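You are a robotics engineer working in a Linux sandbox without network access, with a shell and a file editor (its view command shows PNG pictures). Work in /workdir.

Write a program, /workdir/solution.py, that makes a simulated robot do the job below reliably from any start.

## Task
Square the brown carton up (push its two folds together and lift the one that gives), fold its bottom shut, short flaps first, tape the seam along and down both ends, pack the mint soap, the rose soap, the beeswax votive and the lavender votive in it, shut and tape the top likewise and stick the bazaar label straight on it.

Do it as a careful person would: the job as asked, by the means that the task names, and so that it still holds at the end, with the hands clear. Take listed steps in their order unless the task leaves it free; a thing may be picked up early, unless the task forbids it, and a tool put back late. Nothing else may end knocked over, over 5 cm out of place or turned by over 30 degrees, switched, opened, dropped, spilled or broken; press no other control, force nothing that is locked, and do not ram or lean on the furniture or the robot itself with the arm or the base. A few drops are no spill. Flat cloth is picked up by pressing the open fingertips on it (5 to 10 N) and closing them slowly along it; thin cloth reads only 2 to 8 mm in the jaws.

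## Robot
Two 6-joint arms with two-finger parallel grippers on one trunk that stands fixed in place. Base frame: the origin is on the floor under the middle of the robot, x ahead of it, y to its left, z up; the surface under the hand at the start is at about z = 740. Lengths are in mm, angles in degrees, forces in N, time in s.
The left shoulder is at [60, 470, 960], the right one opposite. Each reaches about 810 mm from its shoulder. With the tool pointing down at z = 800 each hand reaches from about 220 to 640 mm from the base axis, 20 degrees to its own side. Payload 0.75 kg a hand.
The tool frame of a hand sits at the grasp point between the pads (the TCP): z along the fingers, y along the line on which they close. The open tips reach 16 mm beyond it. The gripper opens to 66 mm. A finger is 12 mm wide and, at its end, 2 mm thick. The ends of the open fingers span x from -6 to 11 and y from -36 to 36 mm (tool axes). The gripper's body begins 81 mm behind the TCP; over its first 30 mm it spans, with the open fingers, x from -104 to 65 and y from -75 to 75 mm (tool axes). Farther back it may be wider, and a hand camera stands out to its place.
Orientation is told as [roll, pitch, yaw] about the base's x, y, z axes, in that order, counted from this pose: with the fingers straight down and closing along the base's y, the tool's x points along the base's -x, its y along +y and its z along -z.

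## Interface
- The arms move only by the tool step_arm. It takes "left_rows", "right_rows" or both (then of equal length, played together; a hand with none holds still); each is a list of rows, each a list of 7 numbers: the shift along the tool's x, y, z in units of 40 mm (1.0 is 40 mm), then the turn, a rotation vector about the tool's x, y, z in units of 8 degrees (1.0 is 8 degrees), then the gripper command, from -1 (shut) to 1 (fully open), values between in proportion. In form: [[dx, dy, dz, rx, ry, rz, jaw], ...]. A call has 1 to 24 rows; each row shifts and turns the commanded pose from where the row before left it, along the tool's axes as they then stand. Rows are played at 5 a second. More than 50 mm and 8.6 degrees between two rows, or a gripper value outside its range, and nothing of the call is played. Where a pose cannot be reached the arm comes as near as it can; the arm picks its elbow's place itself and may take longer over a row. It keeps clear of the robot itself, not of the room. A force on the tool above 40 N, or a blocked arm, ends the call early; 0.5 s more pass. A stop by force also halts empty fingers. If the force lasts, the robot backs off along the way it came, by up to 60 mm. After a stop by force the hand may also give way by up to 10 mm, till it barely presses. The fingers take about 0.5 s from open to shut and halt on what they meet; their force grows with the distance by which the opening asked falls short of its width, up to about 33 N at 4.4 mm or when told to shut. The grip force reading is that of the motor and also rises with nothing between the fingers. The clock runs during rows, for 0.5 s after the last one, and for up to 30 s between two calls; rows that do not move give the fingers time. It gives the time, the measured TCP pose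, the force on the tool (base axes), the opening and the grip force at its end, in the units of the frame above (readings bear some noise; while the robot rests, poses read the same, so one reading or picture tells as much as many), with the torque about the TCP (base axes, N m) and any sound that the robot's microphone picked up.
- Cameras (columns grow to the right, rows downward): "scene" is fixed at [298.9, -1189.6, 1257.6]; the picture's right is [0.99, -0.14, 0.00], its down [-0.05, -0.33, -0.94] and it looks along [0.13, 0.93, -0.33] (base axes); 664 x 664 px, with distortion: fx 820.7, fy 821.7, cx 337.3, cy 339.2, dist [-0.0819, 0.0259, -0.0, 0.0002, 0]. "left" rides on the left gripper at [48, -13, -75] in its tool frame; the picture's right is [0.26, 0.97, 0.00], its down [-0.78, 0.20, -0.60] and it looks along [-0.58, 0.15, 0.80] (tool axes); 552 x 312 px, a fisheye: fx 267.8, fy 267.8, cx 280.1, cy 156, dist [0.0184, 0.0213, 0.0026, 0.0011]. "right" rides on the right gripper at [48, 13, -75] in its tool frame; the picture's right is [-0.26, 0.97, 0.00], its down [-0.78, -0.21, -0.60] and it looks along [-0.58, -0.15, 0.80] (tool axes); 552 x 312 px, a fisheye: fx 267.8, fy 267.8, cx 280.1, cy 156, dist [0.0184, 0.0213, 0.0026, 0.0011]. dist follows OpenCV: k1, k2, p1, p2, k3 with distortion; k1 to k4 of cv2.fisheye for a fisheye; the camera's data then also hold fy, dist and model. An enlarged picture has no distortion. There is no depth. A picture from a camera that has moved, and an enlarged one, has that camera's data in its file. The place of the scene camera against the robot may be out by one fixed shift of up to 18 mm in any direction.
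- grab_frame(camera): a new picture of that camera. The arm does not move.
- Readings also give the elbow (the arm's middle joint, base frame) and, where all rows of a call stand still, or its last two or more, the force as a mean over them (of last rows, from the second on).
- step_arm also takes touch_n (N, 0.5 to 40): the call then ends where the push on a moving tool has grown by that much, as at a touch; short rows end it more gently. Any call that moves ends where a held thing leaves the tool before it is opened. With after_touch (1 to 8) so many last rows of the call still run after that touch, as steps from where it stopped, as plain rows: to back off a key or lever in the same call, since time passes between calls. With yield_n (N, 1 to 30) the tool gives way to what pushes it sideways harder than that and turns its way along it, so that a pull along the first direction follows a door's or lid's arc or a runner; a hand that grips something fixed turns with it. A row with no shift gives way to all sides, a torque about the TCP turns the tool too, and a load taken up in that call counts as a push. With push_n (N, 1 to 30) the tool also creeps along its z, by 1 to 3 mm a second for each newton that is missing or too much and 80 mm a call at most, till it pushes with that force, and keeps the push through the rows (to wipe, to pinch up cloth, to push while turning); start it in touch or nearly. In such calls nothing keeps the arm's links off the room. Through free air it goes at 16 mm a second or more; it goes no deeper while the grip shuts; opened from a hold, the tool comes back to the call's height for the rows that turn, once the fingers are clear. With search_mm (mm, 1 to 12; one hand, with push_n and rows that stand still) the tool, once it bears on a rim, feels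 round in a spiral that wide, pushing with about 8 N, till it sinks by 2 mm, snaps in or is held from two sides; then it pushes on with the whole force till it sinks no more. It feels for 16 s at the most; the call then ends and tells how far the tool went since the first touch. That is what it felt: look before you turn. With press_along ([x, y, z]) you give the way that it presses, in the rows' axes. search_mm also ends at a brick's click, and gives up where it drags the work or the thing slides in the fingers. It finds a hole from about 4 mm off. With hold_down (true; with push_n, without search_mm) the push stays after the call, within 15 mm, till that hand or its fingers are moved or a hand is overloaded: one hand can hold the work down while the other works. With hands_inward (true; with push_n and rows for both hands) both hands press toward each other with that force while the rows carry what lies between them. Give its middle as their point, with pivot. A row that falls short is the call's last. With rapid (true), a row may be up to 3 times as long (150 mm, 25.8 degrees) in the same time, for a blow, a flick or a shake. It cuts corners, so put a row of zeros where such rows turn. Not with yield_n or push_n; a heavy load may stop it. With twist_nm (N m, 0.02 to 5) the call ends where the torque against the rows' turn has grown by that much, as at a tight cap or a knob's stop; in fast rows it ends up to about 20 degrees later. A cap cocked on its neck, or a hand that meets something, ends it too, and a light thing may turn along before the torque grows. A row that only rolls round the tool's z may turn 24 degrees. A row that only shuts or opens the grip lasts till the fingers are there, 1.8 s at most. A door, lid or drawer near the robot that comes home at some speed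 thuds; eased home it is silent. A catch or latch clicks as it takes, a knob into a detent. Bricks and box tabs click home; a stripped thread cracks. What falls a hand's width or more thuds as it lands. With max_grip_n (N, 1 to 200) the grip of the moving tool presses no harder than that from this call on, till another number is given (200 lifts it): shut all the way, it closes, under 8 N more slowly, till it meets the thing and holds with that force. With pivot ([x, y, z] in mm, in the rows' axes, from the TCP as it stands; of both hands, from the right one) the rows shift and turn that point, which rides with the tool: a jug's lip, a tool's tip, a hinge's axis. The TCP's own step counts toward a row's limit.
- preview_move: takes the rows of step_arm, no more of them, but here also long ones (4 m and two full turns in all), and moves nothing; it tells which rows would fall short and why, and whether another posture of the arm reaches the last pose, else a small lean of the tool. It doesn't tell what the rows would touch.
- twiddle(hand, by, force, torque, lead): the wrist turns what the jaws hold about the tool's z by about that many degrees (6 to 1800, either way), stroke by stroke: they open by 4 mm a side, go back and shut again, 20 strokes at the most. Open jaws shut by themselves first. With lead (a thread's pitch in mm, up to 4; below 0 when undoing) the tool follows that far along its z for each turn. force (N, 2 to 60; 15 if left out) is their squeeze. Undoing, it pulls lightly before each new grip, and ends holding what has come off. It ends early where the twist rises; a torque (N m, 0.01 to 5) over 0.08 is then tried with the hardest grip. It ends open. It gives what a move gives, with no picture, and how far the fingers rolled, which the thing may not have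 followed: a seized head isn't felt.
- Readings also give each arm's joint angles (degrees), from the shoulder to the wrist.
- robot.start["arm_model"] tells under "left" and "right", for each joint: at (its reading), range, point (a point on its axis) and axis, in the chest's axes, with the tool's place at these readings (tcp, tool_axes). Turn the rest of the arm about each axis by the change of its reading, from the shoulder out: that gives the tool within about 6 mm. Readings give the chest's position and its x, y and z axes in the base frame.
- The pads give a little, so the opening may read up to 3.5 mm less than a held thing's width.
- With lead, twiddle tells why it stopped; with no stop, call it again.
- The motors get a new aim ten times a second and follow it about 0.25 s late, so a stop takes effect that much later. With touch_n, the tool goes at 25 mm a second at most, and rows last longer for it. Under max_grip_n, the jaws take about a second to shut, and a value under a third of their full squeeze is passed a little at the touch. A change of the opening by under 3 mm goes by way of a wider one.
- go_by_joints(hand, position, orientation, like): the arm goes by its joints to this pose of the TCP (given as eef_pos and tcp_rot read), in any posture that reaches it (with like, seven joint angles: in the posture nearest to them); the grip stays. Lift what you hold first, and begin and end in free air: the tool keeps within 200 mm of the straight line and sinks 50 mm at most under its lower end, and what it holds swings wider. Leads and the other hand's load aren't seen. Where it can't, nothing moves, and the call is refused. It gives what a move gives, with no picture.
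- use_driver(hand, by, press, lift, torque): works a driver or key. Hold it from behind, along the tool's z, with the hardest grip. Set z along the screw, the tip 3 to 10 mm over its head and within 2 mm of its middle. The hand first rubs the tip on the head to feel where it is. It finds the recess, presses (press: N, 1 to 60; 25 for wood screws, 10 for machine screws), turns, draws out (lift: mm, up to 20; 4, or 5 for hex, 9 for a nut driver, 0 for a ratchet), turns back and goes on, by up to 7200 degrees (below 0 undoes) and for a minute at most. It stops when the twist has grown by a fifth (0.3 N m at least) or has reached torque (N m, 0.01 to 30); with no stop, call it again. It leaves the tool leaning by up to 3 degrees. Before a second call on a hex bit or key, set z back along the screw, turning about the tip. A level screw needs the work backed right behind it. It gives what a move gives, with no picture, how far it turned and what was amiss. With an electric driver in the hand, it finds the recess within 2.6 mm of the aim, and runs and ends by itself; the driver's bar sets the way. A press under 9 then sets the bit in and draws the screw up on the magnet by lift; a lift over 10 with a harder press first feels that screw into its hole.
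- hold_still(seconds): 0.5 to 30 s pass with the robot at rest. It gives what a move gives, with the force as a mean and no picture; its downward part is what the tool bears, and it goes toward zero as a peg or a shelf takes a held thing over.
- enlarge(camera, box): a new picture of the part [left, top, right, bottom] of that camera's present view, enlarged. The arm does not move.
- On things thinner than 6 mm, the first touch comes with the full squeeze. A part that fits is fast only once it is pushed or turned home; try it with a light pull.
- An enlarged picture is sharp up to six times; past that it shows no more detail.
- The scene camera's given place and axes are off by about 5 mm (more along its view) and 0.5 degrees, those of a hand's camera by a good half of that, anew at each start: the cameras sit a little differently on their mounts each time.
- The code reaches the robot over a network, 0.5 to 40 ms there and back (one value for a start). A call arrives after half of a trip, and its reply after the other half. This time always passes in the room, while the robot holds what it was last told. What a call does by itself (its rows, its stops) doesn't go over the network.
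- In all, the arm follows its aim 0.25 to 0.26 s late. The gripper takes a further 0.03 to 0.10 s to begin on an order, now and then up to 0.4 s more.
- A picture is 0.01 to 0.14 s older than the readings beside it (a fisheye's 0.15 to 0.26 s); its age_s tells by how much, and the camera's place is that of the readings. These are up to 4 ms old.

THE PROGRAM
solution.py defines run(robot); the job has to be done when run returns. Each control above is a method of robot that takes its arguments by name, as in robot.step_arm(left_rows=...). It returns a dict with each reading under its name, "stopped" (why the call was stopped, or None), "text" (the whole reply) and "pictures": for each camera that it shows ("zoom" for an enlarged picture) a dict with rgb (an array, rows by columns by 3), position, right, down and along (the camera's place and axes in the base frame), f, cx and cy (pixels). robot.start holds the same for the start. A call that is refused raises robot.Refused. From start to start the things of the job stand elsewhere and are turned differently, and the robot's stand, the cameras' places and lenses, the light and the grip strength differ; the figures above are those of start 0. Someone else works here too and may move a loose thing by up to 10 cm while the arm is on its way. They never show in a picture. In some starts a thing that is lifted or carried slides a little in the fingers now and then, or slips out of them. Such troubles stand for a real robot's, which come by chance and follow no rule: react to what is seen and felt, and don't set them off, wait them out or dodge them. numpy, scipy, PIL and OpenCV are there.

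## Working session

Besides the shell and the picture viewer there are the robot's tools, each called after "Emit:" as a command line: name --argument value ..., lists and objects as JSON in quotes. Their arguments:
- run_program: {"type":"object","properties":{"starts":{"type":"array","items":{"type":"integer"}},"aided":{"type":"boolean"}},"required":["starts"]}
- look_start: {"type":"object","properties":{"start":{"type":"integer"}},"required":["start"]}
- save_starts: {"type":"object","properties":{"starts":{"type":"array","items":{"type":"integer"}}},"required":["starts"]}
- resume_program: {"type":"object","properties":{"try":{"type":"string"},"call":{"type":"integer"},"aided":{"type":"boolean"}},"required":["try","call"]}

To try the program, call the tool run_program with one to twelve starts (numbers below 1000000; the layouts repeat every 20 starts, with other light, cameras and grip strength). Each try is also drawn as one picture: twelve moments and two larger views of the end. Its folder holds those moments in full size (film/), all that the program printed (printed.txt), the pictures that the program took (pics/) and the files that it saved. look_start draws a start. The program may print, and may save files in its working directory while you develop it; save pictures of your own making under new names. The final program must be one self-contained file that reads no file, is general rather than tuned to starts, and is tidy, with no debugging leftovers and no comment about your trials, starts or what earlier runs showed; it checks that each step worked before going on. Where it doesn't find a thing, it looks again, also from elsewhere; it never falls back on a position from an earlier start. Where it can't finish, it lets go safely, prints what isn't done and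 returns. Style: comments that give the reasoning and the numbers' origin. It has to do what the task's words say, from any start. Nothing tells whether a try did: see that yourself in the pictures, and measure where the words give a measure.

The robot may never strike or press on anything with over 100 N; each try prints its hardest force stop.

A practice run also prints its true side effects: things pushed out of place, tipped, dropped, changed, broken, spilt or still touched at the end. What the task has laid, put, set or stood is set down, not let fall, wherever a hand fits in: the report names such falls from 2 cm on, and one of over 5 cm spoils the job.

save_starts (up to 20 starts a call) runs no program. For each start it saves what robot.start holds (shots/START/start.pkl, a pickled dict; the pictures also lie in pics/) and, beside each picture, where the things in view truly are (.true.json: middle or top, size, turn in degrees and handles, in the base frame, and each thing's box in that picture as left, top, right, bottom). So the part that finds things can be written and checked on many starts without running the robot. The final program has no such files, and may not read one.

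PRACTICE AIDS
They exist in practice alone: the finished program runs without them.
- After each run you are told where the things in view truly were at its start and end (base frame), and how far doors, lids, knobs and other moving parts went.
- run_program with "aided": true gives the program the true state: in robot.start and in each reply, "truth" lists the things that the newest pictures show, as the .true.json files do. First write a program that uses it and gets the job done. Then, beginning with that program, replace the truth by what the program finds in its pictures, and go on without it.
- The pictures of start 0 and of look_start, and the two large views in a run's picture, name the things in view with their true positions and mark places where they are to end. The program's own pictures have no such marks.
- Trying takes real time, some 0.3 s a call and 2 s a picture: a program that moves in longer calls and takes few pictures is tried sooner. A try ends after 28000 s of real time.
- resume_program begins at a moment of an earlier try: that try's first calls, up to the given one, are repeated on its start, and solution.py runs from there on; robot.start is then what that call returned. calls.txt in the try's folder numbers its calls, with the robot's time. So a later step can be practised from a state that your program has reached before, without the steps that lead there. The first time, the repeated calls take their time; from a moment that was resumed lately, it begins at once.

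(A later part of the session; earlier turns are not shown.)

```bash
cd /workdir; cat sq.py fl.py gunx.py tp.py
```

```text
def square(b,top=134):
    L,Rr=b.left,b.right
    az=b.truth['brown carton inside']['yaw']; u=heading(az); w=vec(-u[1],u[0],0)
    F=np.array(b.truth['brown carton back wall']['centre'])-u*260; F[2]=740
    C=lambda a,bb,z: F+u*a+w*bb+Z*z
    RL=aim(az,45,-90); RR=aim(az+180,32,90)
    b.move_both([(None,None,0)],[(None,None,0)])
    b.swing('left',tcp(C(0,-5,70),RL),RL); b.swing('right',tcp(C(392,-5,70),RR),RR)
    b.move_both([(tcp(C(0,-5,24),RL),)],[(tcp(C(392,-5,14),RR),)])
    b.feel({'right':-Z},30,step=2,lag=2)
    zr=Rr.at[2]
    at=lambda p,z: vec(p[0],p[1],z)
    b.move('right',(at(Rr.p,zr+12),),(at(Rr.p,zr+7),),speed=40)
    b.move('left',(tcp(C(-8,-5,14),RL),))
    b.feel({'left':-Z},30,step=2,lag=2)
    if not b.feel({'right':-u},60,step=4,lag=3): raise Trouble('no fold')
    Rr.p=at(Rr.at,Rr.p[2]); P0=Rr.p.copy(); L0=L.at+L.R[:,2]*16
    arc=lambda t: P0+u*150*(cosd(t)-1)+Z*150*(sind(t)-.035)
    def push(f,*ts):
        d=unit(arc(ts[-1])-L.p); L.push=d*f*.7; Rr.push=-d*f
        b.move_both([(L.p,),(L.p,)],[(arc(t),) for t in ts]+[(arc(ts[-1]),)],speed=60); b.show((f,ts[-1])); b.look('right'); b.carton()
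    push(5,2); push(5,12); push(13,12); push(7,16,20); push(4,30,40);  push(1,50,60); push(0,70,80,90)
    b.move('right',(arc(90)-Z*2,))
    b.move('left',(L.p+Z*8-u*5,),(L.p-u*60+Z*90,),speed=80); b.look('right'); b.carton()
    b.move('right',*[(arc(t)-Z*2,) for t in np.linspace(90,top,6)],(None,),speed=50); b.look(); b.carton(); b.show()
    b.move('right',*[(arc(t)-Z*1.5,) for t in np.linspace(top,90,6)],(arc(90)+Z*40,),speed=50); b.look(); b.carton()
def tube(b):
    T=b.truth; l=np.array(T['brown carton left wall']['centre']); r=np.array(T['brown carton right wall']['centre'])
    return (l+r)/2, azimuth(r-l)
def carry(b,poses,f=5,speed=90):
    """poses: (left tip middle, left R, right tip, right R) waypoints"""
    rows={'left':[],'right':[]}
    for a,c in zip(poses,poses[1:]):
        n=max(1,math.ceil(max(np.linalg.norm(c[0]-a[0])*5/speed,np.linalg.norm(c[2]-a[2])*5/speed,np.linalg.norm(rotvec(a[1].T@c[1]))/5,np.linalg.norm(rotvec(a[3].T@c[3]))/5)))
        for k in range(1,n+1):
            t=k/n; l=a[0]+(c[0]-a[0])*t; r=a[2]+(c[2]-a[2])*t; Rl=blend(a[1],c[1],t); Rr=blend(a[3],c[3],t); d=unit(r-l)
            rows['left'].append(Row(tcp(l,Rl),Rl,b.left.jaw,d*f)); rows['right'].append(Row(tcp(r,Rr),Rr,b.right.jaw,-d*f))
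    return b.play(rows)
def tip(a): return a.p+a.R[:,2]*16
def part(b,n): return np.array(b.truth['brown carton '+n]['centre'],float)
def stand(b,goal,gaz):
    L,Rr=b.left,b.right; b.look()
    az=b.truth['brown carton']['yaw']; u=heading(az); w=heading(az+90)
    P=part(b,'back bottom flap')
    H=vec(P[0]+20,min(P[1],-130),1025); G=vec(*goal,1000)+heading(gaz+90)*75
    def way(roll): return [(P-w*70+Z*100,aim(az+90,85,roll)),(P-w*70,aim(az+90,85,roll)),(P,aim(az+90,85,roll)),(P+Z*50,aim(az+90,85,roll)),(P+(H-P)*.8,aim(az+90,55,roll)),(H,aim(az+90,-5,roll)),(G,aim(gaz+90,-5,roll)),(G-Z*44,aim(gaz+90,-5,roll))]
    opts=[(*best_posture('right',way(r)),r) for r in (90,-90)]; log(opts)
    _,q,roll=min(opts,key=lambda a:a[0]); W=way(roll)
    b.world(); b.room['carton']=block((part(b,'back wall')+b.truth['brown carton']['centre'])/2,az,(250,251,157))
    b.move('left',(L.p+Z*100+Y*60,))
    b.go('right',*W[0],jaw=60,like=q); b.move('right',W[1],W[2],speed=100); b.look()
    b.move('right',(None,None,0),(None,),(None,)); b.show('pinch',['right']); b.look(); b.carton()
    b.move('right',W[3],speed=80); b.look(); b.carton()
    b.move('right',W[4],W[5],speed=100); b.look(); b.carton()
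    b.move('right',W[6],speed=100); b.look(); b.carton()
    b.move('right',W[7],speed=40); b.look(); b.carton(); b.show('down',['right'])
    b.move('right',(None,None,40),(None,),(G+Z*40,)); b.snap('stands',G-Z*100,260); b.carton()
    for n in ('left wall','right wall','front wall','back wall'):
        if 'brown carton '+n in b.truth: log(n,part(b,n))

def carton_truth(b,rim):
    b.look(); b.world()
    T=b.truth; f=np.array(T['brown carton']['centre']); bk=part(b,'back wall')
    c=Carton((f+bk)/2,wrap(T['brown carton']['yaw']-150,180)+150,rim); b.room.update(c.boxes()); log('carton',c.p,c.yaw); return c
def fold_pair(b,c,sides,top,r=50):
    plan={}
    for hand,k in sides.items():
        tips=[c.on_flap(k,c.folds[k],r)+c.out(k)*22+Z*40,c.on_flap(k,c.folds[k],r)+c.out(k)*22]+[c.on_flap(k,a,r) for a in np.linspace(c.folds[k],top,7)]
        ways=[([(tcp(t,R),R) for t in tips],-abs(d)/10) for d in (-80,-60,-40,-20,0,20,40,60,80) for lean in (15,30,45) for roll in (0,90,-90,180) for R in [aim(azimuth(-c.out(k))+d,lean,roll)]]
        # the pushed flap must be met by the tip only
        plan[hand]=pick(b,hand,ways,skip=(f'carton flap {k}',))
        R=plan[hand][2][0][1]; log(hand,plan[hand][:2],plan[hand][3],'az',azimuth(R[:,2]),'lean',math.degrees(math.acos(-R[2,2])))
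    for hand,(_,_,poses,q) in plan.items(): b.go(hand,*poses[0],jaw=0,like=q)
    P={h:plan[h][2] for h in plan}; M=c.p+Z*c.rim
    for i,j in ((1,2),(2,5),(5,7),(7,9)):
        b.move_both(P['left'][i:j],P['right'][i:j],speed=60); b.snap('f',M,200); b.carton(); b.show()
    b.move_both([(b.left.p+Z*60,)],[(b.right.p+Z*60,)],speed=60); b.snap('up',M,200); b.carton()
def flapinfo(b,name):
    t=b.truth['brown carton '+name]; H=np.array(t['pivot'],float); a=unit(t['axis'])
    o=unit(np.cross(Z,a)); return H,o,t['now']
def on(H,o,a,r,off=0): return H+r*(Z*cosd(a)-o*sind(a))+off*(o*cosd(a)+Z*sind(a))
def flaps_room(b,end='bottom'):
    b.look()
    for n in [n for n in b.room if 'carton' in n]: del b.room[n]
    for s in ('left','right','front','back'):
        n=f'{s} {end} flap'
        if 'brown carton '+n not in b.truth: continue
        H,o,a=flapinfo(b,n); w=LONG if s in('front','back') else WIDE; R=turn(Z,azimuth(o))@turn(Y,-a)
        b.room['carton '+n]=Box(H+R@vec(0,0,37.5),R,vec(1.7,w/2,37.5))
        b.room['carton wall '+s]=block(vec(H[0],H[1],(H[2]+740)/2),azimuth(o),(3.4,w,H[2]-740))
def report(hand,plan):
    R=plan[2][0][1]; log(hand,'worth/gap',np.array(plan[:2]),'q',plan[3],'az %.0f lean %.0f'%(azimuth(R[:,2]),math.degrees(math.acos(min(1,-R[2,2])))))
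def bend(b,hand,name,top=45,M=None,r=45,end='bottom'):
    flaps_room(b,end); H,o,a0=flapinfo(b,name); az=azimuth(o); arm=b.arms[hand]; log(name,H,az,a0); e=np.cross(Z,o)
    def way(roll,beta,s):
        def P(a,rr=r):
            R=aim(az,a,roll)@turn(Y,beta); return tcp(on(H,o,a,rr)+e*s,R),R
        return [P(a0,110),P(a0)]+[P(a) for a in np.linspace(a0,top,6)[1:]]
    plan=pick(b,hand,[(way(ro,be,s),-abs(be)/10-abs(s)/10) for ro in (90,-90) for be in (0,-15,15,-30,30,-45,45) for s in (0,-25,25)],skip=('carton '+name,),other=b.other(hand))
    report(hand,plan); _,_,W,q=plan
    b.go(hand,*W[0],jaw=50,like=q); b.move(hand,W[1],speed=80)
    b.move(hand,(None,None,0),(None,),(None,)); b.show('pinch',[hand]); b.snap('pinch',M,200); b.carton()
    b.move(hand,*W[2:],speed=60,spin=20); b.show('bent',[hand]); b.snap('bent',M,200); b.carton()
    b.move(hand,(None,None,30),(None,),(arm.p+(Z*cosd(top)-o*sind(top))*45,)); b.look(); b.carton('set')
def press(b,hand,name,deep,M,r=55,end='bottom'):
    flaps_room(b,end); H,o,a0=flapinfo(b,name); arm=b.arms[hand]
    def way(R):
        return [(tcp(on(H,o,a0,r,15),R)+Z*40,R),(tcp(on(H,o,a0,r,15),R),R)]+[(tcp(on(H,o,a,r,3),R),R) for a in np.linspace(a0,max(deep),5)]
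    plan=pick(b,hand,[(way(aim(az,le,ro)),-le/10) for az in range(0,360,30) for le in (5,15,25,35) for ro in (0,90,-90,180)],skip=('carton '+name,),other=b.other(hand))
    report(hand,plan); _,_,W,q=plan; R=W[0][1]
    P=lambda a,off=3: (tcp(on(H,o,a,r,off),R),R)
    b.go(hand,*W[0],jaw=0,like=q); b.move(hand,W[1])
    for d in deep:
        b.move(hand,*[P(a) for a in np.linspace(a0,d,8)],speed=70); b.show('deep',[hand]); b.snap('deep',M,200); b.carton(d)
        a0=max(a0,d-50)
        b.move(hand,*[P(a,6) for a in np.linspace(d,a0,4)],(P(a0,6)[0]+Z*30,),speed=70); b.look(); b.carton('set')
    b.move(hand,(vec(*arm.p[:2],H[2]+70),))
def fork(b,hand,name,tau=40,last=100,M=None,r=48,end='bottom'):
    flaps_room(b,end); H,o,a0=flapinfo(b,name); az=azimuth(o); arm=b.arms[hand]; log(name,H,az,a0); e=np.cross(Z,o)
    def way(roll,beta,s,tend):
        def P(a,t,rr=r,jaw=0):
            R=aim(az,t,roll)@turn(Y,beta); n=o*cosd(t)+Z*sind(t)
            return tcp(on(H,o,a,rr,1.7)-n*max(jaw,3.4)/2+e*s,R),R,jaw
        W=[P(a0,a0,110),P(a0,a0)]+[P(a,a) for a in np.linspace(a0,tau,4)[1:]]
        for k in np.linspace(0,1,9)[1:]:
            a=tau+(last-tau)*k; t=tau+(tend-tau)*k
            W.append(P(a,t,jaw=3+(75-r)*sind(min(a-t,90))+8*k**3))
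        return W
    ways={(ro,be,s,te):way(ro,be,s,te) for ro in (90,-90) for be in (0,-10,10,-20,20) for s in (0,-15,15) for te in (10,25)}
    plan=pick(b,hand,[([w[:2] for w in W],-abs(k[1])/10-abs(k[2])/10-k[3]/20) for k,W in ways.items()],skip=('carton '+name,'carton wall')+tuple('carton '+n for n in ('left','right') if name[0] in 'fb'),other=b.other(hand))
    report(hand,plan); _,_,W,q=plan; key,W=next((k,V) for k,V in ways.items() if V[0][0] is W[0][0]); log(key)
    b.go(hand,*W[0][:2],jaw=50,like=q); b.move(hand,W[1][:2],speed=80)
    b.move(hand,(None,None,0),(None,),(None,)); b.show('pinch',[hand])
    b.move(hand,*W[2:5],speed=60,spin=25); b.look(); b.carton('bent')
    b.move(hand,*W[5:9],speed=60,spin=30); b.carton('mid')
    b.move(hand,*W[9:],speed=60,spin=30); b.show('down',[hand]); b.snap('down',M,200); b.carton('down')
    b.move(hand,(arm.p+Z*30+o*3,),(arm.p+Z*60+o*10,),(arm.p+Z*100+o*10,),speed=80); b.look(); b.carton('set')
def squeeze(b,hand,name,M,gaps=(40,28),end='bottom'):
    flaps_room(b,end); H,o,a0=flapinfo(b,name); az=azimuth(o); arm=b.arms[hand]; e=np.cross(Z,o)
    def way(roll,beta,s,t):
        R=aim(az,t,roll)@turn(Y,beta); P=lambda x,z:(tcp(H-o*x+Z*z+e*s,R),R)
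        return [P(15,75),P(15,30),P(20,0),P(20,-20),P(17,-30),P(12,-40)]
    plan=pick(b,hand,[(way(ro,be,s,t),-abs(be)/10-abs(s)/10) for ro in (90,-90) for be in (0,-10,10,-20,20) for s in (0,-15,15) for t in (0,)],jaw=66,skip=('carton '+name,'carton wall'),other=b.other(hand))
    report(hand,plan); _,_,W,q=plan
    b.go(hand,*W[0],jaw=66,like=q); b.move(hand,*W[1:4],speed=70); b.look(); b.carton()
    for w,g in zip(W[4:],gaps):
        b.move(hand,(*w,g),(None,),(None,),speed=70); b.show('sq',[hand]); b.look(); b.carton()
    b.move(hand,(*W[3],66),W[0],speed=70); b.look(); b.carton('set')
def pin(b,hand,name,tau=30,last=100,M=None,r=61,G=10,end='bottom'):
    flaps_room(b,end); H,o,a0=flapinfo(b,name); az=azimuth(o); arm=b.arms[hand]; log(name,H,az,a0); e=np.cross(Z,o)
    def way(roll,beta,s,tend):
        def P(a,t,rr=r):
            R=aim(az,t,roll)@turn(Y,beta); n=o*cosd(t)+Z*sind(t); g=(75-r)*sind(min(a-t,90))
            return tcp(on(H,o,a,rr)-n*g/2+e*s,R),R
        W=[P(a0,a0,110),P(a0,a0)]+[P(a,a) for a in np.linspace(a0,tau,4)[1:]]
        return W+[P(tau+(last-tau)*k,tau+(tend-tau)*k) for k in np.linspace(0,1,9)[1:]]
    ways={(ro,be,s,te):way(ro,be,s,te) for ro in (90,-90) for be in (0,-10,10,-20,20) for s in (0,-15,15) for te in (10,25)}
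    plan=pick(b,hand,[(W,-abs(k[1])/10-abs(k[2])/10-k[3]/20) for k,W in ways.items()],skip=('carton '+name,'carton wall')+tuple('carton '+n for n in ('left','right') if name[0] in 'fb'),other=b.other(hand))
    report(hand,plan); _,_,W,q=plan; log(next(k for k,V in ways.items() if V is W))
    b.go(hand,*W[0],jaw=50,like=q); b.move(hand,W[1],speed=80)
    b.move(hand,(None,None,0),*[(None,)]*5,max_grip_n=G); b.show('pinch',[hand])
    b.move(hand,*W[2:5],speed=60,spin=25); b.look(); b.carton('bent')
    b.move(hand,*W[5:9],speed=60,spin=30); b.carton('mid')
    b.move(hand,*W[9:],speed=60,spin=30); b.show('down',[hand]); b.snap('down',M,200); b.carton('down')
    b.move(hand,(None,None,40),(None,),(None,),(arm.p+Z*30-o*10,),(arm.p+Z*60,),(arm.p+Z*90,),speed=80,max_grip_n=200); b.look(); b.carton('set')
def lean_of(R): return math.degrees(math.acos(min(1,-R[2,2])))
def longs(b,M,r=55,end='bottom',top=93):
    flaps_room(b,end); F={n:flapinfo(b,f'{n} {end} flap') for n in('front','back')}
    names=sorted(F,key=lambda n:-F[n][1][1]); P={}
    for hand,n in zip(('left','right'),names):
        H,o,a0=F[n]
        tips=[on(H,o,a0,r,30)+Z*30,on(H,o,a0,r,20)]+[on(H,o,a,r,1.7+5*sind(a)) for a in np.linspace(a0,top,7)]
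        ways=[([(tcp(t,R),R) for t in tips],-abs(d)/10-abs(le-45)/10) for d in (-40,-20,0,20,40) for le in (35,45,55,65) for ro in (0,90,-90) for R in [aim(azimuth(-o)+d,le,ro)]]
        plan=pick(b,hand,ways,skip=('carton',)); report(hand,plan); P[hand]=plan[2]
        b.go(hand,*plan[2][0],jaw=0,like=plan[3])
    for i,j in ((1,2),(2,5),(5,9)):
        b.move_both(P['left'][i:j],P['right'][i:j],speed=60); b.snap('f',M,200); b.carton()
    b.show()
    b.move_both(*[P[h][7:4:-1]+[(P[h][5][0]+Z*40,)] for h in SIDE],speed=60); b.snap('up',M,200); b.carton('set')
def seam(b,end='bottom'):
    flaps_room(b,end); f,k=(flapinfo(b,f'{n} {end} flap') for n in('front','back'))
    return (f[0]+k[0])/2+Z*2, wrap(azimuth(f[1])+90-150,180)+150
def hold(b,M,s=40,end='bottom',deep=5):
    C,m=seam(b,end); T=C+heading(m)*s
    ways=[([(tcp(T+Z*z,R),R) for z in (85,50,0)],-abs(d)/3-le/10) for d in (0,-10,-20,-30,-40) for le in (40,50,55,60,65) for R in [aim(m+180+d,le,0)]]
    plan=pick(b,'left',ways,jaw=66,skip=('carton front','carton back')); report('left',plan); W=plan[2]
    b.go('left',*W[0],jaw=66,like=plan[3]); b.move('left',W[1],speed=80); b.snap('h0',M,200); b.snap('h0',cam='left')
    b.move('left',W[2],(W[2][0]-Z*deep,),speed=50); b.snap('hold',M,200); b.carton('hold'); b.show('',['left'])
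def rows_of(W,jaw=0,mm=12):
    out=[]
    for a,c in zip(W,W[1:]):
        n=max(1,math.ceil(np.linalg.norm(c[0]-a[0])/mm),math.ceil(np.linalg.norm(rotvec(a[1].T@c[1]))/6))
        out+=[Row(a[0]+(c[0]-a[0])*k/n,blend(a[1],c[1],k/n),jaw,a[2]+(c[2]-a[2])*k/n) for k in range(1,n+1)]
    return out
def shut_longs(b,M,r=55,end='bottom'):
    C,m=seam(b,end); F={n:flapinfo(b,f'{n} {end} flap') for n in('front','back')}; e=heading(m)
    names=sorted(F,key=lambda n:-F[n][1][1]); P={}; O=np.zeros(3)
    for hand,n,s in zip(('left','right'),names,(60,25)):
        H,o,a0=F[n]; H=H+e*s
        f=lambda a,rr=r:-(o*cosd(a)+Z*sind(a))*11*(.425*a+6*min(1,a/10))/rr
        tips=[(on(H,o,0,r,30)+Z*30,O),(on(H,o,0,r,20),O),(on(H,o,0,r,1.7),O)]+[(on(H,o,a,r,1.7+5*sind(a)),f(a)) for a in (15,30,45)]
        if hand=='left': tips+=[(on(H,o,a,r,1.7+5*sind(a)),f(a)) for a in (50,55,60)]+[(H-o*72+Z*24,-Z*6),(H-o*92+Z*14,-Z*6),(H-o*92+Z*6,-Z*10)]
        else: tips+=[(on(H,o,a,r,1.7+5*sind(a)),f(a)) for a in (60,75,90)]+[(on(H,o,90,r,6),f(90)*1.3)]*3
        ways=[([(tcp(t,R),R) for t,_ in tips],-abs(d)/10-abs(le-(65 if hand=='left' else 40))/5) for d in (-20,0,20,40) for le in ((60,65,70) if hand=='left' else (30,40,50)) for ro in ((180,) if hand=='left' else (0,)) for R in [aim(azimuth(-o)+d,le,ro)]]
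        plan=pick(b,hand,ways,skip=('carton f','carton b')); report(hand,plan); P[hand]=[(*w,t[1]) for w,t in zip(plan[2],tips)]
        b.go(hand,*plan[2][0],jaw=0,like=plan[3])
    for i,j in ((0,5),(5,8),(8,11)):
        rows={h:[] for h in SIDE}
        for k in range(i,j):
            part={h:rows_of(P[h][k:k+2]) for h in SIDE}; n=max(map(len,part.values()))
            for h in SIDE: rows[h]+=part[h]+part[h][-1:]*(n-len(part[h]))
        b.play(rows); b.snap('f',M,200); b.carton(); b.show()
    b.left.push=-Z*18; b.move('left',(None,),(None,))
    b.right.push=O; b.move('right',(None,),(b.right.p+Z*60,),speed=60); b.snap('held',M,200); b.snap('held',cam='left'); b.carton('held'); b.show()
def squeeze(b,hand,name,M,r=43,end='bottom'):
    flaps_room(b,end); H,o,a0=flapinfo(b,name); az=azimuth(o); arm=b.arms[hand]; e=np.cross(Z,o)
    def way(roll,beta,s):
        R=aim(az,0,roll)@turn(Y,beta)
        def P(x,z,jaw): return (tcp(H-o*(x-jaw/2)+Z*z+e*s,R),R,jaw)
        W=[P(r*sind(a0)-3,80,66),P(r*sind(a0)-3,r*cosd(a0)+12,66)]
        W+=[P(r*sind(a),r*cosd(a)+2,66) for a in np.linspace(a0,110,5)]
        return W+[P(33,-28,45),P(21,-37,26),P(9,-40,10)]
    ways={(ro,be,s):way(ro,be,s) for ro in (90,-90) for be in (0,-10,10) for s in (0,-12,12)}
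    plan=pick(b,hand,[([w[:2] for w in W],-abs(k[1])/10-abs(k[2])/10) for k,W in ways.items()],jaw=66,skip=('carton '+name,'carton wall'),other=b.other(hand))
    report(hand,plan); _,_,W,q=plan; key,W=next((k,V) for k,V in ways.items() if V[0][0] is W[0][0]); log(key)
    b.go(hand,*W[0][:2],jaw=66,like=q); b.move(hand,*W[1:7],speed=70); b.show('sq',[hand]); b.look(); b.carton()
    b.move(hand,*W[7:],(None,),(None,),speed=70); b.show('sq',[hand]); b.look(); b.carton()
    b.move(hand,W[8],W[7],W[6],W[5],(W[0][0]+Z*10,),speed=70); b.look(); b.carton('set')
def both(b,P,i,j):
    rows={h:[] for h in P}
    for k in range(i,j):
        part={h:rows_of(P[h][k:k+2]) for h in P}; n=max(map(len,part.values()))
        for h in P: rows[h]+=[part[h][min(len(part[h])-1,math.ceil((t+1)*len(part[h])/n)-1)] for t in range(n)]
    return b.play(rows)
def shut_longs(b,M,end='bottom'):
    C,m=seam(b,end); F={n:flapinfo(b,f'{n} {end} flap') for n in('front','back')}; e=heading(m); O=np.zeros(3); L,Rr=b.left,b.right
    nl,nr=sorted(F,key=lambda n:-F[n][1][1])
    def tipsof(n,s,*T):
        H,o,_=flapinfo(b,f'{n} {end} flap'); return [(H+e*s-o*x+Z*z,-o*fx-Z*fz) for x,z,fx,fz in T]
    plough=((-70,58,0,0),(-58,58,0,0),(-2,64,2,0),(30,62,3,0),(70,56,5,2),(110,46,4,4),(108,25,2,6),(106,8,1,12),(106,6,0,18))
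    back=tipsof(nl,25,(-70,58,0,0),(-55,-15,0,0),(-5,-15,0,0),(-5,-15,2.5,0),(-5,-15,3.5,0),(-5,-15,2.5,0),(-5,-15,0,0),(-5,-15,0,0))
    plan=pick(b,'left',[([(tcp(t,R),R) for t,_ in back+tipsof(nl,62,*plough)],-abs(d)/10-abs(le-68)/5) for d in (0,20,30,40,50) for le in (60,65,70) for R in [aim(azimuth(-F[nl][1])+d,le,180)]],skip=('carton',)); report('left',plan)
    RL=plan[2][0][1]; P={'left':[(tcp(t,RL),RL,f) for t,f in back]}; b.go('left',*P['left'][0][:2],jaw=0,like=plan[3])
    tips=tipsof(nr,15,(-60,90,0,0),(-50,56,0,0),(-2,60,2,0),(22,58,4,0),(66,48,5,3),(66,25,3,6),(58,5,0,11),(58,3,0,18))
    plan=pick(b,'right',[([(tcp(t,R),R) for t,_ in tips],-abs(d)/10-abs(le-40)/3) for d in (-20,0,20,40) for le in (35,40,45,50) for R in [aim(azimuth(-F[nr][1])+d,le,0)]],skip=('carton f','carton b'),other=b.other('left')); report('right',plan)
    P['right']=[(*w,t[1]) for w,t in zip(plan[2],tips)]; b.go('right',*plan[2][0],jaw=0,like=plan[3])
    for i,j in ((0,4),(4,7)): both(b,P,i,j); b.snap('r',M,200); b.carton(); b.show()
    P=[P['left'][-1],P['left'][1]]+[(tcp(t,RL),RL,f) for t,f in tipsof(nl,62,*plough)]
    for i,j in ((0,7),(6,8),(7,11)): b.play({'left':rows_of(P[i:j])}); b.snap('l',M,200); b.carton(); b.show('',['left'])
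    Rr.push=O; b.move('right',(None,),(Rr.p+Z*60,),speed=60); b.snap('held',M,200); b.snap('held',cam='left'); b.carton('held')
GUN=dict(beta=53,roll=180)
def gun_axes(m,phi):
    f=math.radians(phi); a=-Z*math.cos(f)+m*math.sin(f); c=-Z*math.sin(f)-m*math.cos(f)
    return np.column_stack([a,c,np.cross(a,c)])
GRIP=vec(-48,-17.3,-5); ROLLER=vec(141.5,-50.5,0)
def gun_tcp(P,m,phi):
    G=gun_axes(m,phi); return P+G@(GRIP-ROLLER), G@aim(0,GUN['beta'],180)
def take_gun(b,G,yaw,beta=42):
    Rr=b.right; A=turn(Z,yaw); p=G+A@GRIP; R=aim(yaw,beta,180)
    W=[(p-R[:,2]*70+Z*30,R),(p-R[:,2]*50,R),(p,R),(p+Z*60,R)]; strain,q=best_posture('right',W); log('grasp',strain,q)
    b.go('right',*W[0],jaw=50,like=q); b.move('right',W[1],speed=80); b.settle('right'); b.snap('g',cam='right'); b.move('right',W[2],speed=80)
    b.move('right',(None,None,0),(None,),(None,),(None,),max_grip_n=200); b.show('grip',['right']); b.snap('g',cam='right'); guninfo(b)
    b.move('right',W[3],speed=80); b.snap('g',cam='right'); guninfo(b)
GUN_BALLS=[(36,9,0,58),(135,-45,0,32),(95,-25,0,32),(-140,-17,0,20),(-100,-17,0,20)]
def gun_load():
    A=aim(0,GUN['beta'],180); return np.array([[*(A.T@(vec(*g[:3])-GRIP)),g[3]] for g in GUN_BALLS])
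def guninfo(b,tag=''):
    t=b.truth['red tape gun']; Rr=b.right
    log(f'[{b.n}] gun',tag,t['centre'],t['yaw'],t['tilt'],'red tape gun' in b.fresh,'in tool',Rr.axes.T@(np.array(t['centre'])-Rr.at),Rr.axes.T@(np.array(t['handles'][0])-Rr.at) if t['handles'] else '',[ (n,x) for n,x in b.truth.items() if 'tape' in n and n!='red tape gun' and n in b.fresh])
O3=np.zeros(3)
def gplay(b,C,e,W,mm=10,**k):
    """W: (s,z,phi,push along e,push down)"""
    Rr=b.right; P=[(Rr.p,Rr.R,Rr.push)]+[(*gun_tcp(C+e*w[0]+Z*w[1],e,w[2]),e*w[3]-Z*w[4]) for w in W]
    return b.play({'right':rows_of(P,0,mm)},**k)
def roller(b):
    Rr=b.right; return Rr.at+Rr.axes@aim(0,GUN['beta'],180).T@(ROLLER-GRIP)
def tape_test(b):
    Rr=b.right; Rr.bias+=vec(0,-.35,-.2,0,0,0); Rr.restart(*Rr.neutral())
    C,m=seam(b); e=heading(m); log(C,m); M=C+Z*10
    G=lambda *W,**k: gplay(b,C,e,W,**k)
    def tell(tag): d=roller(b)-C; log(f'[{b.n}]',tag,vec(d@e,d@np.cross(Z,e),d[2]),'o',Rr.opening)
    def see(tag,s,half=75,z=-20): tell(tag); b.snap(tag,M+e*s+Z*z,half)
    L=b.left; L.restart(*L.neutral()); L.lead[:]=0; L.push=-Z*18; L.sent=L.commands([Row(L.p,L.R,0)])[0]['sent']
    G((-145,-45,15,0,0)); b.settle('right'); tell('near')
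    G((-124,-45,15,0,0),(-124,-45,15,7,0),(-124,-45,15,7.1,0)); tell('press')
    G((-124,-10,12,7,0),mm=6); tell('up'); s0=(roller(b)-C)@e
    for z in range(-6,22,3):
        G((-124,z,10,7,0))
        if (roller(b)-C)@e>s0+15: break
    s=(roller(b)-C)@e
    G((s,z,8,1,0),(s+6,5,5,1,4),(s+8,5,5,1,4),mm=5); tell('on')
    G((-50,5,-8,1,4),(0,5,-15,1,4)); tell('top')
    o=heading(m-90); p0=L.p.copy()
    def at(oo,s): p=tcp(C+o*oo+e*s,L.R); p[2]=p0[2]; return p
    log('left tip',(tip(L)-C)@o,(tip(L)-C)@e,tip(L)[2]-C[2])
    b.play({'left':rows_of([(p0,L.R,L.push),(p0,L.R,O3),(p0+Z*25,L.R,O3),(at(65,35)+Z*25,L.R,O3)])}); L.resync()
    G((50,5,-35,1,3),(100,6,-60,1,2)); p=at(15,35)
    b.play({'left':rows_of([(L.p,L.R,O3),(p+Z*20,L.R,O3),(p,L.R,O3),(p,L.R,-Z*7),(p,L.R,-Z*13),(p,L.R,-Z*13)])}); b.show('side',['left'])
    tell('end')
    z0=roller(b)[2]
    for s in range(112,150,4):
        G((s,6,-60,1,2))
        if roller(b)[2]<z0-5: break
    G((s,-3,-60,-2,0),(124,-5,-60,-6,0),mm=3); G((124,-20,-60,-6,0),mm=3); G((124,-48,-60,-6,0),mm=6); tell('down')
    G((150,-48,-60,0,0),mm=6); tell('away'); G((160,30,-52,0,0),mm=10); tell('up'); G((140,60,-40,0,0)); tell('up')
    L.push=O3; b.move('left',(None,),(L.p+Z*60,),(L.p+Z*100+Y*120,)); b.carton()
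    b.room['carton']=block(C*vec(1,1,0)+Z*830,m,(230,160,180)); Rr.load=gun_load(); Rr.resync()
    put_gun(b,vec(504,-451,769),10)
    b.go('left',C+e*220-Z*20,aim(-50,65,180),jaw=66); b.snap('l',cam='left'); b.snap('s',C,300)
def put_gun(b,G,yaw):
    Rr=b.right; A=turn(Z,yaw); p=G+A@GRIP; R=aim(yaw,GUN['beta'],180)
    W=[(p+Z*50,R),(p,R),(p-R[:,2]*60+Z*10,R),(p-R[:,2]*70+Z*70,R)]; strain,q=best_posture('right',W); log('put',strain,q)
    b.go('right',*W[0],like=q); b.settle('right'); b.snap('g',G,220); guninfo(b)
    b.move('right',(p+Z*15,),speed=60); b.feel({'right':-Z},40,step=3,lag=3); b.snap('g',G,220); guninfo(b)
    b.move('right',(None,None,50),(None,),(None,)); Rr.load=np.zeros((0,4)); Rr.bias-=vec(0,-.35,-.2,0,0,0)
    b.move('right',(Rr.p+Z*6,),*W[2:],speed=80); b.snap('g',G,220); guninfo(b)
```

```bash
cd /workdir; cat fp.py pk.py lb.py lib.py src/dev.py src/box.py mk.sh last.sh mont.py
```

```text
def swung(d,z,roll):
    """tool axes: rolled about the clamp axis d, then swung to point along z"""
    R=aim(azimuth(d),90,roll); ax=np.cross(d,z); a=math.degrees(math.asin(min(1,np.linalg.norm(ax))))
    return turn(ax,a)@R if a>1e-3 else R
def flip(b,C,m,goal,gm,F=10,h=832,jaw=0):
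    L,Rr=b.left,b.right; O=np.zeros(3); A=vec(415,-170,945); AZ=95
    b.room['carton']=block(vec(*C[:2],830),m,(226,156,180))
    def pose(hand,c,az,roll,lean,toward,gap=0,f=F):
        d=-heading(az)*SIDE[hand]; z=aim(toward,lean)[:,2]; R=swung(d,z,roll)
        return tcp(c-d*(113+gap),R),R,d*f
    def way(hand,r0,sense):
        s=SIDE[hand]; LE=72 if s>0 else 60; r1=r0+180*sense*s; t0=(m+180 if s>0 else 100); t1=(gm+180 if s>0 else 100); tm=AZ+180*(s>0)
        c0=vec(*C[:2],h); c1=vec(*goal,740+918-h+1)
        W=[pose(hand,c0+Z*60,m,r0,LE,t0,35,0),pose(hand,c0,m,r0,LE,t0,25,0),pose(hand,c0,m,r0,LE,t0,0,0),pose(hand,c0,m,r0,LE,t0),pose(hand,c0+Z*50,m,r0,LE,t0),pose(hand,A,AZ,r0,90,tm)]
        W+=[pose(hand,A,AZ,r0+(r1-r0)*k/6,90,tm) for k in range(1,7)]
        return W+[pose(hand,c1+Z*50,gm,r1,LE,t1),pose(hand,c1,gm,r1,LE,t1),pose(hand,c1,gm,r1,LE,t1,0,0),pose(hand,c1,gm,r1,LE,t1,25,0),pose(hand,c1+Z*80,gm,r1,LE,t1,35,0)]
    best=None
    for sense in (1,-1):
        plan={}
        for hand in SIDE:
            ways={r0:way(hand,r0,sense) for r0 in range(-180,180,30)}
            w=pick(b,hand,[([x[:2] for x in W],0) for W in ways.values()],skip=('carton',),enough=40)
            if w[2] is None: break
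            r0=next(k for k,W in ways.items() if W[0][0] is w[2][0][0]); plan[hand]=(w[0],ways[r0],w[3]); log(sense,hand,r0,np.array(w[:2]),w[3])
        else:
            if best is None or sum(p[0] for p in plan.values())>sum(p[0] for p in best.values()): best=plan
    P={h_:best[h_][1] for h_ in SIDE}
    for hand in SIDE: b.go(hand,*P[hand][0][:2],jaw=jaw,like=best[hand][2])
    b.settle(*SIDE)
    for i,j in ((0,3),(3,4),(4,5),(5,8),(8,11),(11,12),(12,13),(13,16)):
        both(b,P,i,j); b.snap('f',A-Z*50,250); b.carton(); log(L.at-L.p,Rr.at-Rr.p)
def upright(b):
    b.look(); b.world(); T=b.truth
    f,k=(flapinfo(b,f'{n} top flap') for n in('front','back')); C=(f[0]+k[0])/2; m=wrap(azimuth(f[1])+90-135,180)+135
    c=Carton(C,m,C[2])
    for n in ('front','back','left','right'):
        H,o,a=flapinfo(b,n+' top flap'); c.folds[round(wrap(azimuth(o)-m)/90)%4]=a
    for n in [n for n in b.room if 'carton' in n]: del b.room[n]
    b.room.update(c.boxes()); log('carton',c.p,round(m),c.rim,c.folds); return c
def spread(b,top=-54,r=55):
    c=upright(b); e=c.out(0); P={}; O=np.zeros(3); best=None
    for s in (70,55,40):
        plan={}
        for hand,k in (('left',3),('right',1)):
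            o=c.out(k); H=c.hinge(k)+e*s
            f=lambda a:(o*cosd(a)+Z*sind(a))*11*(-.425*a+6*min(1,-a/10))/r
            T=[(H+Z*110-o*22,O),(H+Z*r-o*22,O),(H+Z*r-o*6,O)]+[(on(H,o,a,r,-4),f(a)) for a in np.linspace(0,top,5)[1:]]
            T+=[(T[4][0],O),(T[4][0]+Z*70-o*10,O)]
            ways={}
            for az in range(0,360,15):
                for le in (10,25,40,50):
                    for ro in (0,90,-90,180):
                        R=aim(az,le,ro)
                        if R[:,2]@o>-.12: ways[az,le,ro]=[(tcp(t,R),R,p) for t,p in T]
            other=None if hand=='left' else plan['other']
            w=pick(b,hand,[([x[:2] for x in W],0) for W in ways.values()],skip=(f'carton flap {k}',),enough=15,other=other)
            key=next(k_ for k_,W in ways.items() if W[0][0] is w[2][0][0]); log(s,hand,key,np.array(w[:2]),w[3]); plan[hand]=(w[0],ways[key],w[3])
            if hand=='left': pts,rad=arm_balls('left',follow('left',w[2][1:2],w[3]),b.left.balls(0)); plan['other']=(pts[0],rad)
        if best is None or plan['left'][0]+plan['right'][0]>best['left'][0]+best['right'][0]: best=plan
    P={h:best[h][1] for h in SIDE}
    for h in SIDE: b.go(h,*P[h][0][:2],jaw=0,like=best[h][2])
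    b.settle(*SIDE)
    for i,j in ((0,2),(2,6),(6,8)): both(b,P,i,j); b.snap('sp',c.p+Z*860,220); b.carton()
GOODS=('mint soap','rose soap','beeswax votive','lavender votive')
def grips(name,p,yaw,leans):
    azs=(yaw+90,yaw-90) if 'soap' in name else range(-180,180,10)
    return [(vec(p[0],p[1],TABLE_Z+(24 if 'soap' in name else 30)),aim(az,le,0),az,le) for az in azs for le in leans]
def fetch(b,hand,name,leans,like=None):
    b.look(); b.world(); t=b.truth[name]; b.room.pop(name); arm=b.arms[hand]
    G=grips(name,t['centre'],t['yaw'],leans); ways=[([(p+Z*70,R),(p,R)],-abs(le-28)/3) for p,R,az,le in G]
    w=pick(b,hand,ways,jaw=66,skip=('table',),other=b.other(hand))
    if w[2] is None or w[1]<-4: b.world(); return None
    g=next(g for g,W in zip(G,ways) if W[0] is w[2]); log(name,hand,g[2:],np.array(w[:2]))
    b.go(hand,*w[2][0],jaw=66,like=w[3]); b.settle(hand); b.move(hand,w[2][1],speed=80)
    b.move(hand,(None,None,0),(None,),(None,),max_grip_n=20); b.move(hand,w[2][0],speed=100); log('opening',arm.opening)
    arm.load=np.array([[*(g[1].T@vec(0,0,-10)),32]]); return g
def lay(b,hand,W,q,width):
    arm=b.arms[hand]; b.go(hand,*W[0],like=q); b.settle(hand); b.move(hand,(W[1][0]+Z*10,),speed=70); b.feel({hand:-Z},24,step=3,lag=2)
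    b.move(hand,(None,None,width+9),(None,),(None,)); arm.load=np.zeros((0,4)); b.move(hand,W[0],speed=80)
def pack(b):
    slots={'mint soap':(-36,30,12),'rose soap':(36,30,12),'beeswax votive':(-30,-43,25),'lavender votive':(30,-43,25)}
    b.go('left',vec(300,250,1000),aim(-40,30,0)); b.go('right',vec(300,-420,1000),aim(20,30,0))
    for name,(s,u,yaw) in slots.items():
        c=upright(b); g=fetch(b,'right',name,(25,30))
        if g is None:
            g=fetch(b,'left',name,(15,25,35,45)); ways=[]
            for x in (360,390,420):
                for y in (-20,10,40):
                    for az in ((-120,-100,60,80) if 'soap' in name else (-60,)):
                        p=vec(x,y,g[0][2]); R=aim(az,g[3],0); R2=aim(az%180,28,0)
                        m2=pick(b,'right',[([(p+Z*70,R2),(p,R2)],0)],jaw=66,skip=('table',))[0]
                        ways.append(([(p+Z*70,R),(p,R)],m2))
            w=pick(b,'left',ways,jaw=60,skip=('table',)); log('relay',w[2][1][0],np.array(w[:2])); lay(b,'left',w[2],w[3],48)
            b.go('left',vec(300,250,1000),aim(-40,30,0)); g=fetch(b,'right',name,(25,30))
        c=upright(b); p=c.p+c.out(0)*s+c.out(3)*u+Z*(g[0][2]+5); ways=[]
        for dy in (-10,0,10):
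            R=aim(c.yaw-90*np.sign(u)+(yaw+dy)*np.sign(s*u),g[3],0); ways.append(([(p+Z*175,R),(p,R)],-abs(dy)/5))
        b.right.load=b.right.load*vec(1,1,1,0); w=pick(b,'right',ways,jaw=56,skip=('table',)); log('slot',np.array(w[:2]),w[3]); b.right.load[:,3]=32
        lay(b,'right',w[2],w[3],48); b.snap('in',cam='right'); t=b.truth[name]; d=np.array(t['centre'])-c.p; log(name,'at',d@c.out(0),d@c.out(3),d[2],t['tilt'])
def pack1(b,name,s,u,yaw):
    c=upright(b); g=fetch(b,'right',name,(25,30))
    if g is None:
        for hand in SIDE:
            g=fetch(b,hand,name,(15,25,35,40,45,50,55))
            if g: break
        ways=[]
        for x in (360,390,420):
            for y in (-20,10,40):
                for az in ((-120,-100,60,80) if 'soap' in name else (-60,-40,60,80)):
                    p=vec(x,y,g[0][2]); R=aim(az,g[3],0); R2=aim(az%180 if 'soap' in name else 60,28,0)
                    m2=pick(b,'right',[([(p+Z*70,R2),(p,R2)],0)],jaw=66,skip=('table',))[0]
                    ways.append(([(p+Z*70,R),(p,R)],m2))
        w=pick(b,hand,ways,jaw=60,skip=('table',)); log('relay',w[2][1][0],np.array(w[:2])); lay(b,hand,w[2],w[3],48)
        b.go('left',vec(300,250,1000),aim(-40,30,0)); g=fetch(b,'right',name,(25,30))
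    c=upright(b); p=c.p+c.out(0)*s+c.out(3)*u+Z*(g[0][2]+5); ways=[]
    for dy in (-10,0,10):
        R=aim(c.yaw-90*np.sign(u)+(yaw+dy)*np.sign(s*u),g[3],0); ways.append(([(p+Z*175,R),(p,R)],-abs(dy)/5))
    b.right.load=b.right.load*vec(1,1,1,0); w=pick(b,'right',ways,jaw=56,skip=('table',)); log('slot',np.array(w[:2]),w[3]); b.right.load[:,3]=32
    lay(b,'right',w[2],w[3],48); t=b.truth[name]; d=np.array(t['centre'])-c.p; log(name,'at',d@c.out(0),d@c.out(3),d[2],t['tilt'])
def labinfo(b,tag=''):
    t=b.truth['bazaar label']; L=b.left; log(f'[{b.n}] label',tag,{k:t[k] for k in ('centre','size','yaw','tilt','foot_top_z')},'bazaar label' in b.fresh,'in tool',L.axes.T@(np.array(t['centre'])-L.at),'o',L.opening)
def label_test(b,end='bottom'):
    b.look(); b.world(); L,Rr=b.left,b.right; C,m=seam(b,end); e=heading(m)
    for n in [n for n in b.room if 'carton' in n]: del b.room[n]
    b.room['carton']=block(vec(*C[:2],(C[2]+740)/2),m,(226,156,C[2]-740))
    t=b.truth['bazaar label']; az=t['yaw']+90; P=np.array(t['centre'],float); d=heading(az); E=P-d*57; LE=70
    def way(roll):
        R=aim(az,LE,roll); R2=aim(m+180,LE,roll); z=R[:,2]
        return [(tcp(E-d*50+Z*40,R),R),(tcp(E-d*15,R),R),(tcp(E+d*16,R),R),(tcp(E+d*6+Z*15,R),R),(tcp(E-d*20+Z*60,R),R),(tcp(E-d*60+Z*130,R),R),(tcp(C+e*41+Z*60,R2),R2),(tcp(C+e*41+Z*10,R2),R2)]
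    w=pick(b,'left',[(way(r),0) for r in (90,-90)],jaw=30,skip=('bazaar','label')); report('left',w); W=w[2]
    b.go('left',*W[0],jaw=36,like=w[3]); b.settle('left'); b.snap('a',cam='left'); b.move('left',W[1],W[2],speed=60); b.snap('b',cam='left'); b.snap('b',E,120)
    b.move('left',(None,None,0),(None,),(None,),(None,),max_grip_n=200); b.snap('c',E,120); labinfo(b)
    for k in (3,4,5):
        b.move('left',W[k],speed=40); b.snap('d',W[k][0]+d*40,150); labinfo(b); b.show('',['left'])
    b.snap('d',cam='left')
    b.go('left',*W[6]); b.settle('left'); b.snap('e',C,170); b.snap('e',cam='left'); labinfo(b)
    log(C,m)
def label_test2(b,end='bottom'):
    L,Rr=b.left,b.right; b.look(); b.world(); C,m=vec(450,-168,919),131.3; e=heading(m); b.room.pop('bazaar label',None)
    b.room['carton']=block(vec(*C[:2],(C[2]+740)/2),m,(226,156,C[2]-740)); b.room['gun']=block((515,-462,769),6,(307,125,58))
    b.go('right',vec(330,-470,1150),aim(0,60,0),jaw=0); b.snap('a',C,150); labinfo(b); R=L.R
    b.move('left',(tcp(C+e*48+Z*35,R),),speed=40); b.snap('b',C,150); labinfo(b)
    b.move('left',(tcp(C+e*54+Z*12,R),),speed=40); b.snap('c',C,150); labinfo(b)
    b.move('left',(None,None,16),(None,),(None,)); b.snap('open',C,150); labinfo(b); b.snap('o',cam='left')
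    b.move('left',(L.p+e*12,),speed=30); b.snap('back',C,150); labinfo(b)
    b.move('left',(L.p+e*25+Z*5,),speed=30); b.snap('back',C,150); labinfo(b)
    b.move('left',(L.p+e*40+Z*40,),speed=50); b.snap('back',C,150); labinfo(b)
    b.go('left',C+e*120+Z*90,aim(m+180,50,180),jaw=66); b.snap('l',cam='left'); labinfo(b)
import json,glob,pickle,sys,copy
for f in ('kin','cam','room','mot','box','fit','col'): exec(open(f'/workdir/src/{f}.py').read())
np.set_printoptions(suppress=True,linewidth=200,precision=1)
def truth(s):
    T={}
    for f in glob.glob(f'/workdir/shots/{s}/pics/*.true.json'):
        d=json.load(open(f))
        for t in (d if isinstance(d,list) else d['things']): T[t['name']]=t
    return T
def draw(view,groups,k=1.0,pitch=4):
    im=cv2.resize(view.rgb[...,::-1],None,fx=k,fy=k,interpolation=cv2.INTER_CUBIC).copy()
    for boxes in groups:
        i,l,n=outline(boxes,view,(),pitch)
        if len(i):
            for p in view.pixels(placed(boxes,i,l)): cv2.circle(im,tuple(int(a) for a in ((p+.5)*k-.5)*8),6,(255,0,0),-1,cv2.LINE_AA,3)
    return im
def grid(ims,cols):
    ims=list(ims); ims+=[0*ims[0]]*(-len(ims)%cols); cv2.imwrite('/workdir/pics/a.png',np.vstack([np.hstack(ims[i:i+cols]) for i in range(0,len(ims),cols)]))
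def flat_boxes(F,az):
    u=heading(az); P=lambda a,z:vec(*(F+u*a)[:2],z); tilt=turn(Z,az)@turn(Y,-2)
    return [Box(P(110,741.7),turn(Z,az),vec(110,126,1.7)),Box(P(295,744.3),tilt,vec(75,122,1.7)),Box(P(75,748),tilt,vec(75,122,1.7)),Box(P(260,750.7),turn(Z,az),vec(110,126,1.7))]
def good_boxes(n,p,yaw):
    if 'soap' in n: return [block(vec(*(p+heading(yaw+90)*a)[:2],753),yaw,(44,20,25)) for a in (-24.5,24.5)],[block(vec(*p[:2],753),yaw,(47,28,27))]
    return [block(vec(*p[:2],771),0,(48,48,10),True)],[block(vec(*p[:2],753),0,(48,48,25),True)]
def records(run):
    f=open(glob.glob(f'/workdir/runs/{run}*')[-1]+'/rec.pkl','rb')
    while True:
        try: yield pickle.load(f)
        except EOFError: return
def caldata(run):
    st,out=pickle.load(open(f'/workdir/runs/{run}/cal.pkl','rb')); last=st; R=[]
    for n,name,k,r in records(run):
        if 'left_eef_pos' in r: last=r
        if name=='grab_frame': R.append(last)
    return st,[(h,p,{**a,**r}) for (h,p,r),a in zip(out,R)]


import pickle
np.set_printoptions(suppress=True, linewidth=200, precision=1)
LOG = open('log.txt', 'w')
def log(*a): print(*a, file=LOG, flush=True)
class Dev(Body):
    def __init__(s, robot):
        s.n = 0; s.truth = {}; s.r = robot.start; s.fresh=set()
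        for t in robot.start.get('truth') or []: s.truth[t['name']] = t
        s.scene = View(robot.start['pictures']['scene']) if 'scene' in robot.start.get('pictures', {}) else None
        super().__init__(robot)
        for h,a in s.arms.items():
            if robot.start[h+'_gripper_force']>5 and a.opening<60: a.jaw=0
    def call(s, name, **k):
        s.n += 1
        r = super().call(name, **k)
        if 'left_eef_pos' in r: s.r = r
        pickle.dump((s.n,name,k,{a:x for a,x in r.items() if a not in('pictures','arm_model')}),REC); REC.flush()
        if r.get('pictures'): s.fresh=set(t['name'] for t in r.get('truth') or [])
        for t in r.get('truth') or []: s.truth[t['name']] = t
        if r.get('stopped'): log(f'  [{s.n}] STOP', r['stopped'][:75], s.left.at if 'left_rows' in k else '', s.right.at if 'right_rows' in k else '')
        for l in r['text'].split('\n'):
            if any(w in l for w in ('sound', 'heard', 'microphone', 'short')): log(f'  [{s.n}]', l[:200])
        return r
    def feel(s, ways, *a, **k):
        s.trace = {h: [] for h in ways}; s.ways = ways
        r = super().feel(ways, *a, **k)
        for h in ways: log(f'[{s.n}] feel', h, h in r, s.arms[h].at, 'lag', np.array(s.trace[h]), 'F', s.arms[h].force)
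        s.trace = None
        return r
    trace = None
    def play(s, rows, **k):
        r = super().play(rows, **k)
        if s.trace:
            for h in rows:
                if h in s.trace: s.trace[h].append(np.dot(s.arms[h].p - s.arms[h].at, s.ways[h]))
        return r
    def show(s, tag='', hands=SIDE):
        for h in hands:
            a = s.arms[h]
            log(f"[{s.n}] {tag} {h[0]} p={a.at} e={a.at - a.p} F={a.force} o={a.opening} q={a.joints.round(0).astype(int)}")
    def snap(s, name, centre=None, half=230, cam='scene'):
        if cam == 'scene' and centre is not None:
            if s.scene is None: s.scene = s.look()
            c = s.scene.pixels(centre); r = s.scene.f[0] * half / np.linalg.norm(s.scene.p - centre)
            r = min(r, 331); c = np.clip(c, r, 663 - r)
            v = s.look('scene', [c[0] - r, c[1] - r, c[0] + r, c[1] + r])
        else:
            v = s.look(cam)
        cv2.imwrite(f's{s.n:03d}_{name}.jpg', v.rgb[..., ::-1])
        return v
    def carton(s, tag=''):
        c = s.truth.get('brown carton')
        short = lambda n: ''.join(w[0] for w in n.split()[2:])
        log(f'[{s.n}] {tag}', ' '.join(f"{short(n)}={t['now']:.0f}" for n, t in sorted(s.truth.items()) if 'now' in t and n in s.fresh),
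            (c['centre'], c['yaw'], c['tilt']) if c and 'brown carton' in s.fresh else '')
    def world(s, carton=True):
        """obstacles from the truth"""
        for n,t in s.truth.items():
            if 'size' in t and 'centre' in t and 'carton' not in n and 'gun' not in n: s.room[n]=block(t['centre'],t['yaw'],np.maximum(t['size'],4))
        if 'red tape gun' in s.truth and s.truth['red tape gun']['centre'][2]<790:
            t=s.truth['red tape gun']; s.room['gun']=block(t['centre'],t['yaw'],(307,125,58))
REC=open('rec.pkl','wb')


def sind(deg):
    return math.sin(math.radians(deg))


def cosd(deg):
    return math.cos(math.radians(deg))


def tcp(tip, R):
    """The tool's place when the fingertips' middle is at tip."""
    return tip - R[:, 2] * 16


LONG, WIDE, WALL, FLAP, BOARD = 220.0, 150.0, 101.0, 75.0, 3.4


class Carton:
    """The standing carton. Side k faces heading(yaw + 90 k): the even ones are the ends, with the short flaps."""

    def __init__(self, p, yaw, rim):
        self.p, self.yaw, self.rim = vec(p[0], p[1], 0), yaw, rim
        self.folds = [0.0] * 4       # each upper flap's angle from upright, inward

    def out(self, k):
        return heading(self.yaw + 90 * k)

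    def hinge(self, k):
        return self.p + self.out(k) * (WIDE if k % 2 else LONG) / 2 + Z * (self.rim - (0 if k % 2 else BOARD))

    def on_flap(self, k, angle, r):
        """The point on the outer face of a flap at r from its hinge."""
        o = self.out(k)
        return self.hinge(k) + r * (Z * cosd(angle) - o * sind(angle)) + BOARD * (o * cosd(angle) + Z * sind(angle))

    def flap_box(self, k, angle):
        R = turn(Z, self.yaw + 90 * k) @ turn(Y, -angle)
        return Box(self.hinge(k) + R @ vec(BOARD / 2, 0, FLAP / 2), R, vec(BOARD, LONG if k % 2 else WIDE, FLAP) / 2)

    def boxes(self):
        found = {f"carton flap {k}": self.flap_box(k, self.folds[k]) for k in range(4)}
        for k in range(4):
            centre = self.hinge(k) * vec(1, 1, 0) + Z * (self.rim + TABLE_Z) / 2
            found[f"carton wall {k}"] = block(centre, self.yaw + 90 * k,
                                              (2 * BOARD, LONG if k % 2 else WIDE, self.rim - TABLE_Z))
        return found


def follow(hand, poses, q):
    """The postures along the poses from q on."""
    qs = []
    for p, R in between(poses):
        q = min(postures(hand, p, R), key=lambda a: np.abs(a - q).sum())
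        qs.append(q)
    return np.array(qs)


def pick(body, hand, ways, jaw=SHUT, skip=(), enough=25.0, other=None):
    """Of several (poses, merit), the one the arm follows best and with most room: (worth, gap, poses, posture)."""
    best = (-math.inf, -math.inf, None, None)
    for poses, merit in ways:
        strain, q = best_posture(hand, poses)
        if q is not None and merit + enough - 20 * strain > best[0]:
            gaps = body.room.gaps(hand, follow(hand, poses, q), body.arms[hand].balls(jaw), other, skip)
            gap = min(g.min() for g in gaps.values())
            best = max(best, (merit + min(gap, enough) - 20 * strain, gap, poses, q), key=lambda a: a[0])
    return best
#!/bin/bash
cat src/kin.py src/cam.py src/room.py src/mot.py src/box.py src/dev.py "$@" > solution.py; python3 -m py_compile solution.py && echo ok
#!/bin/bash
rm -f pics/a.png; D=$(ls -d runs/* | tail -1); date +%H:%M; echo $D $(tail -1 $D/calls.txt | cut -c1-40); cat $D/log.txt; grep -A30 Traceback $D/printed.txt | tail -5
ls $D/s*.jpg >/dev/null 2>&1 && python3 mont.py pics/a.png ${1:-4} ${2:-480} $D/s*.jpg
import sys,cv2,numpy as np,os
out,cols,w=sys.argv[1],int(sys.argv[2]),int(sys.argv[3]); cells=[]
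for f in sys.argv[4:]:
    im=cv2.imread(f); im=cv2.resize(im,(w,round(im.shape[0]*w/im.shape[1])),interpolation=cv2.INTER_AREA)
    cv2.putText(im,os.path.basename(f).rsplit('.',1)[0],(2,12),0,.45,(0,255,255),1); cells.append(im)
cells.sort(key=lambda c:-c.shape[0])
rows=[]
for i in range(0,len(cells),cols):
    r=cells[i:i+cols]; h=max(c.shape[0] for c in r); row=np.zeros((h,w*cols,3),np.uint8)
    for k,c in enumerate(r): row[:c.shape[0],k*w:k*w+w]=c
    rows.append(row)
cv2.imwrite(out,np.vstack(rows))
```

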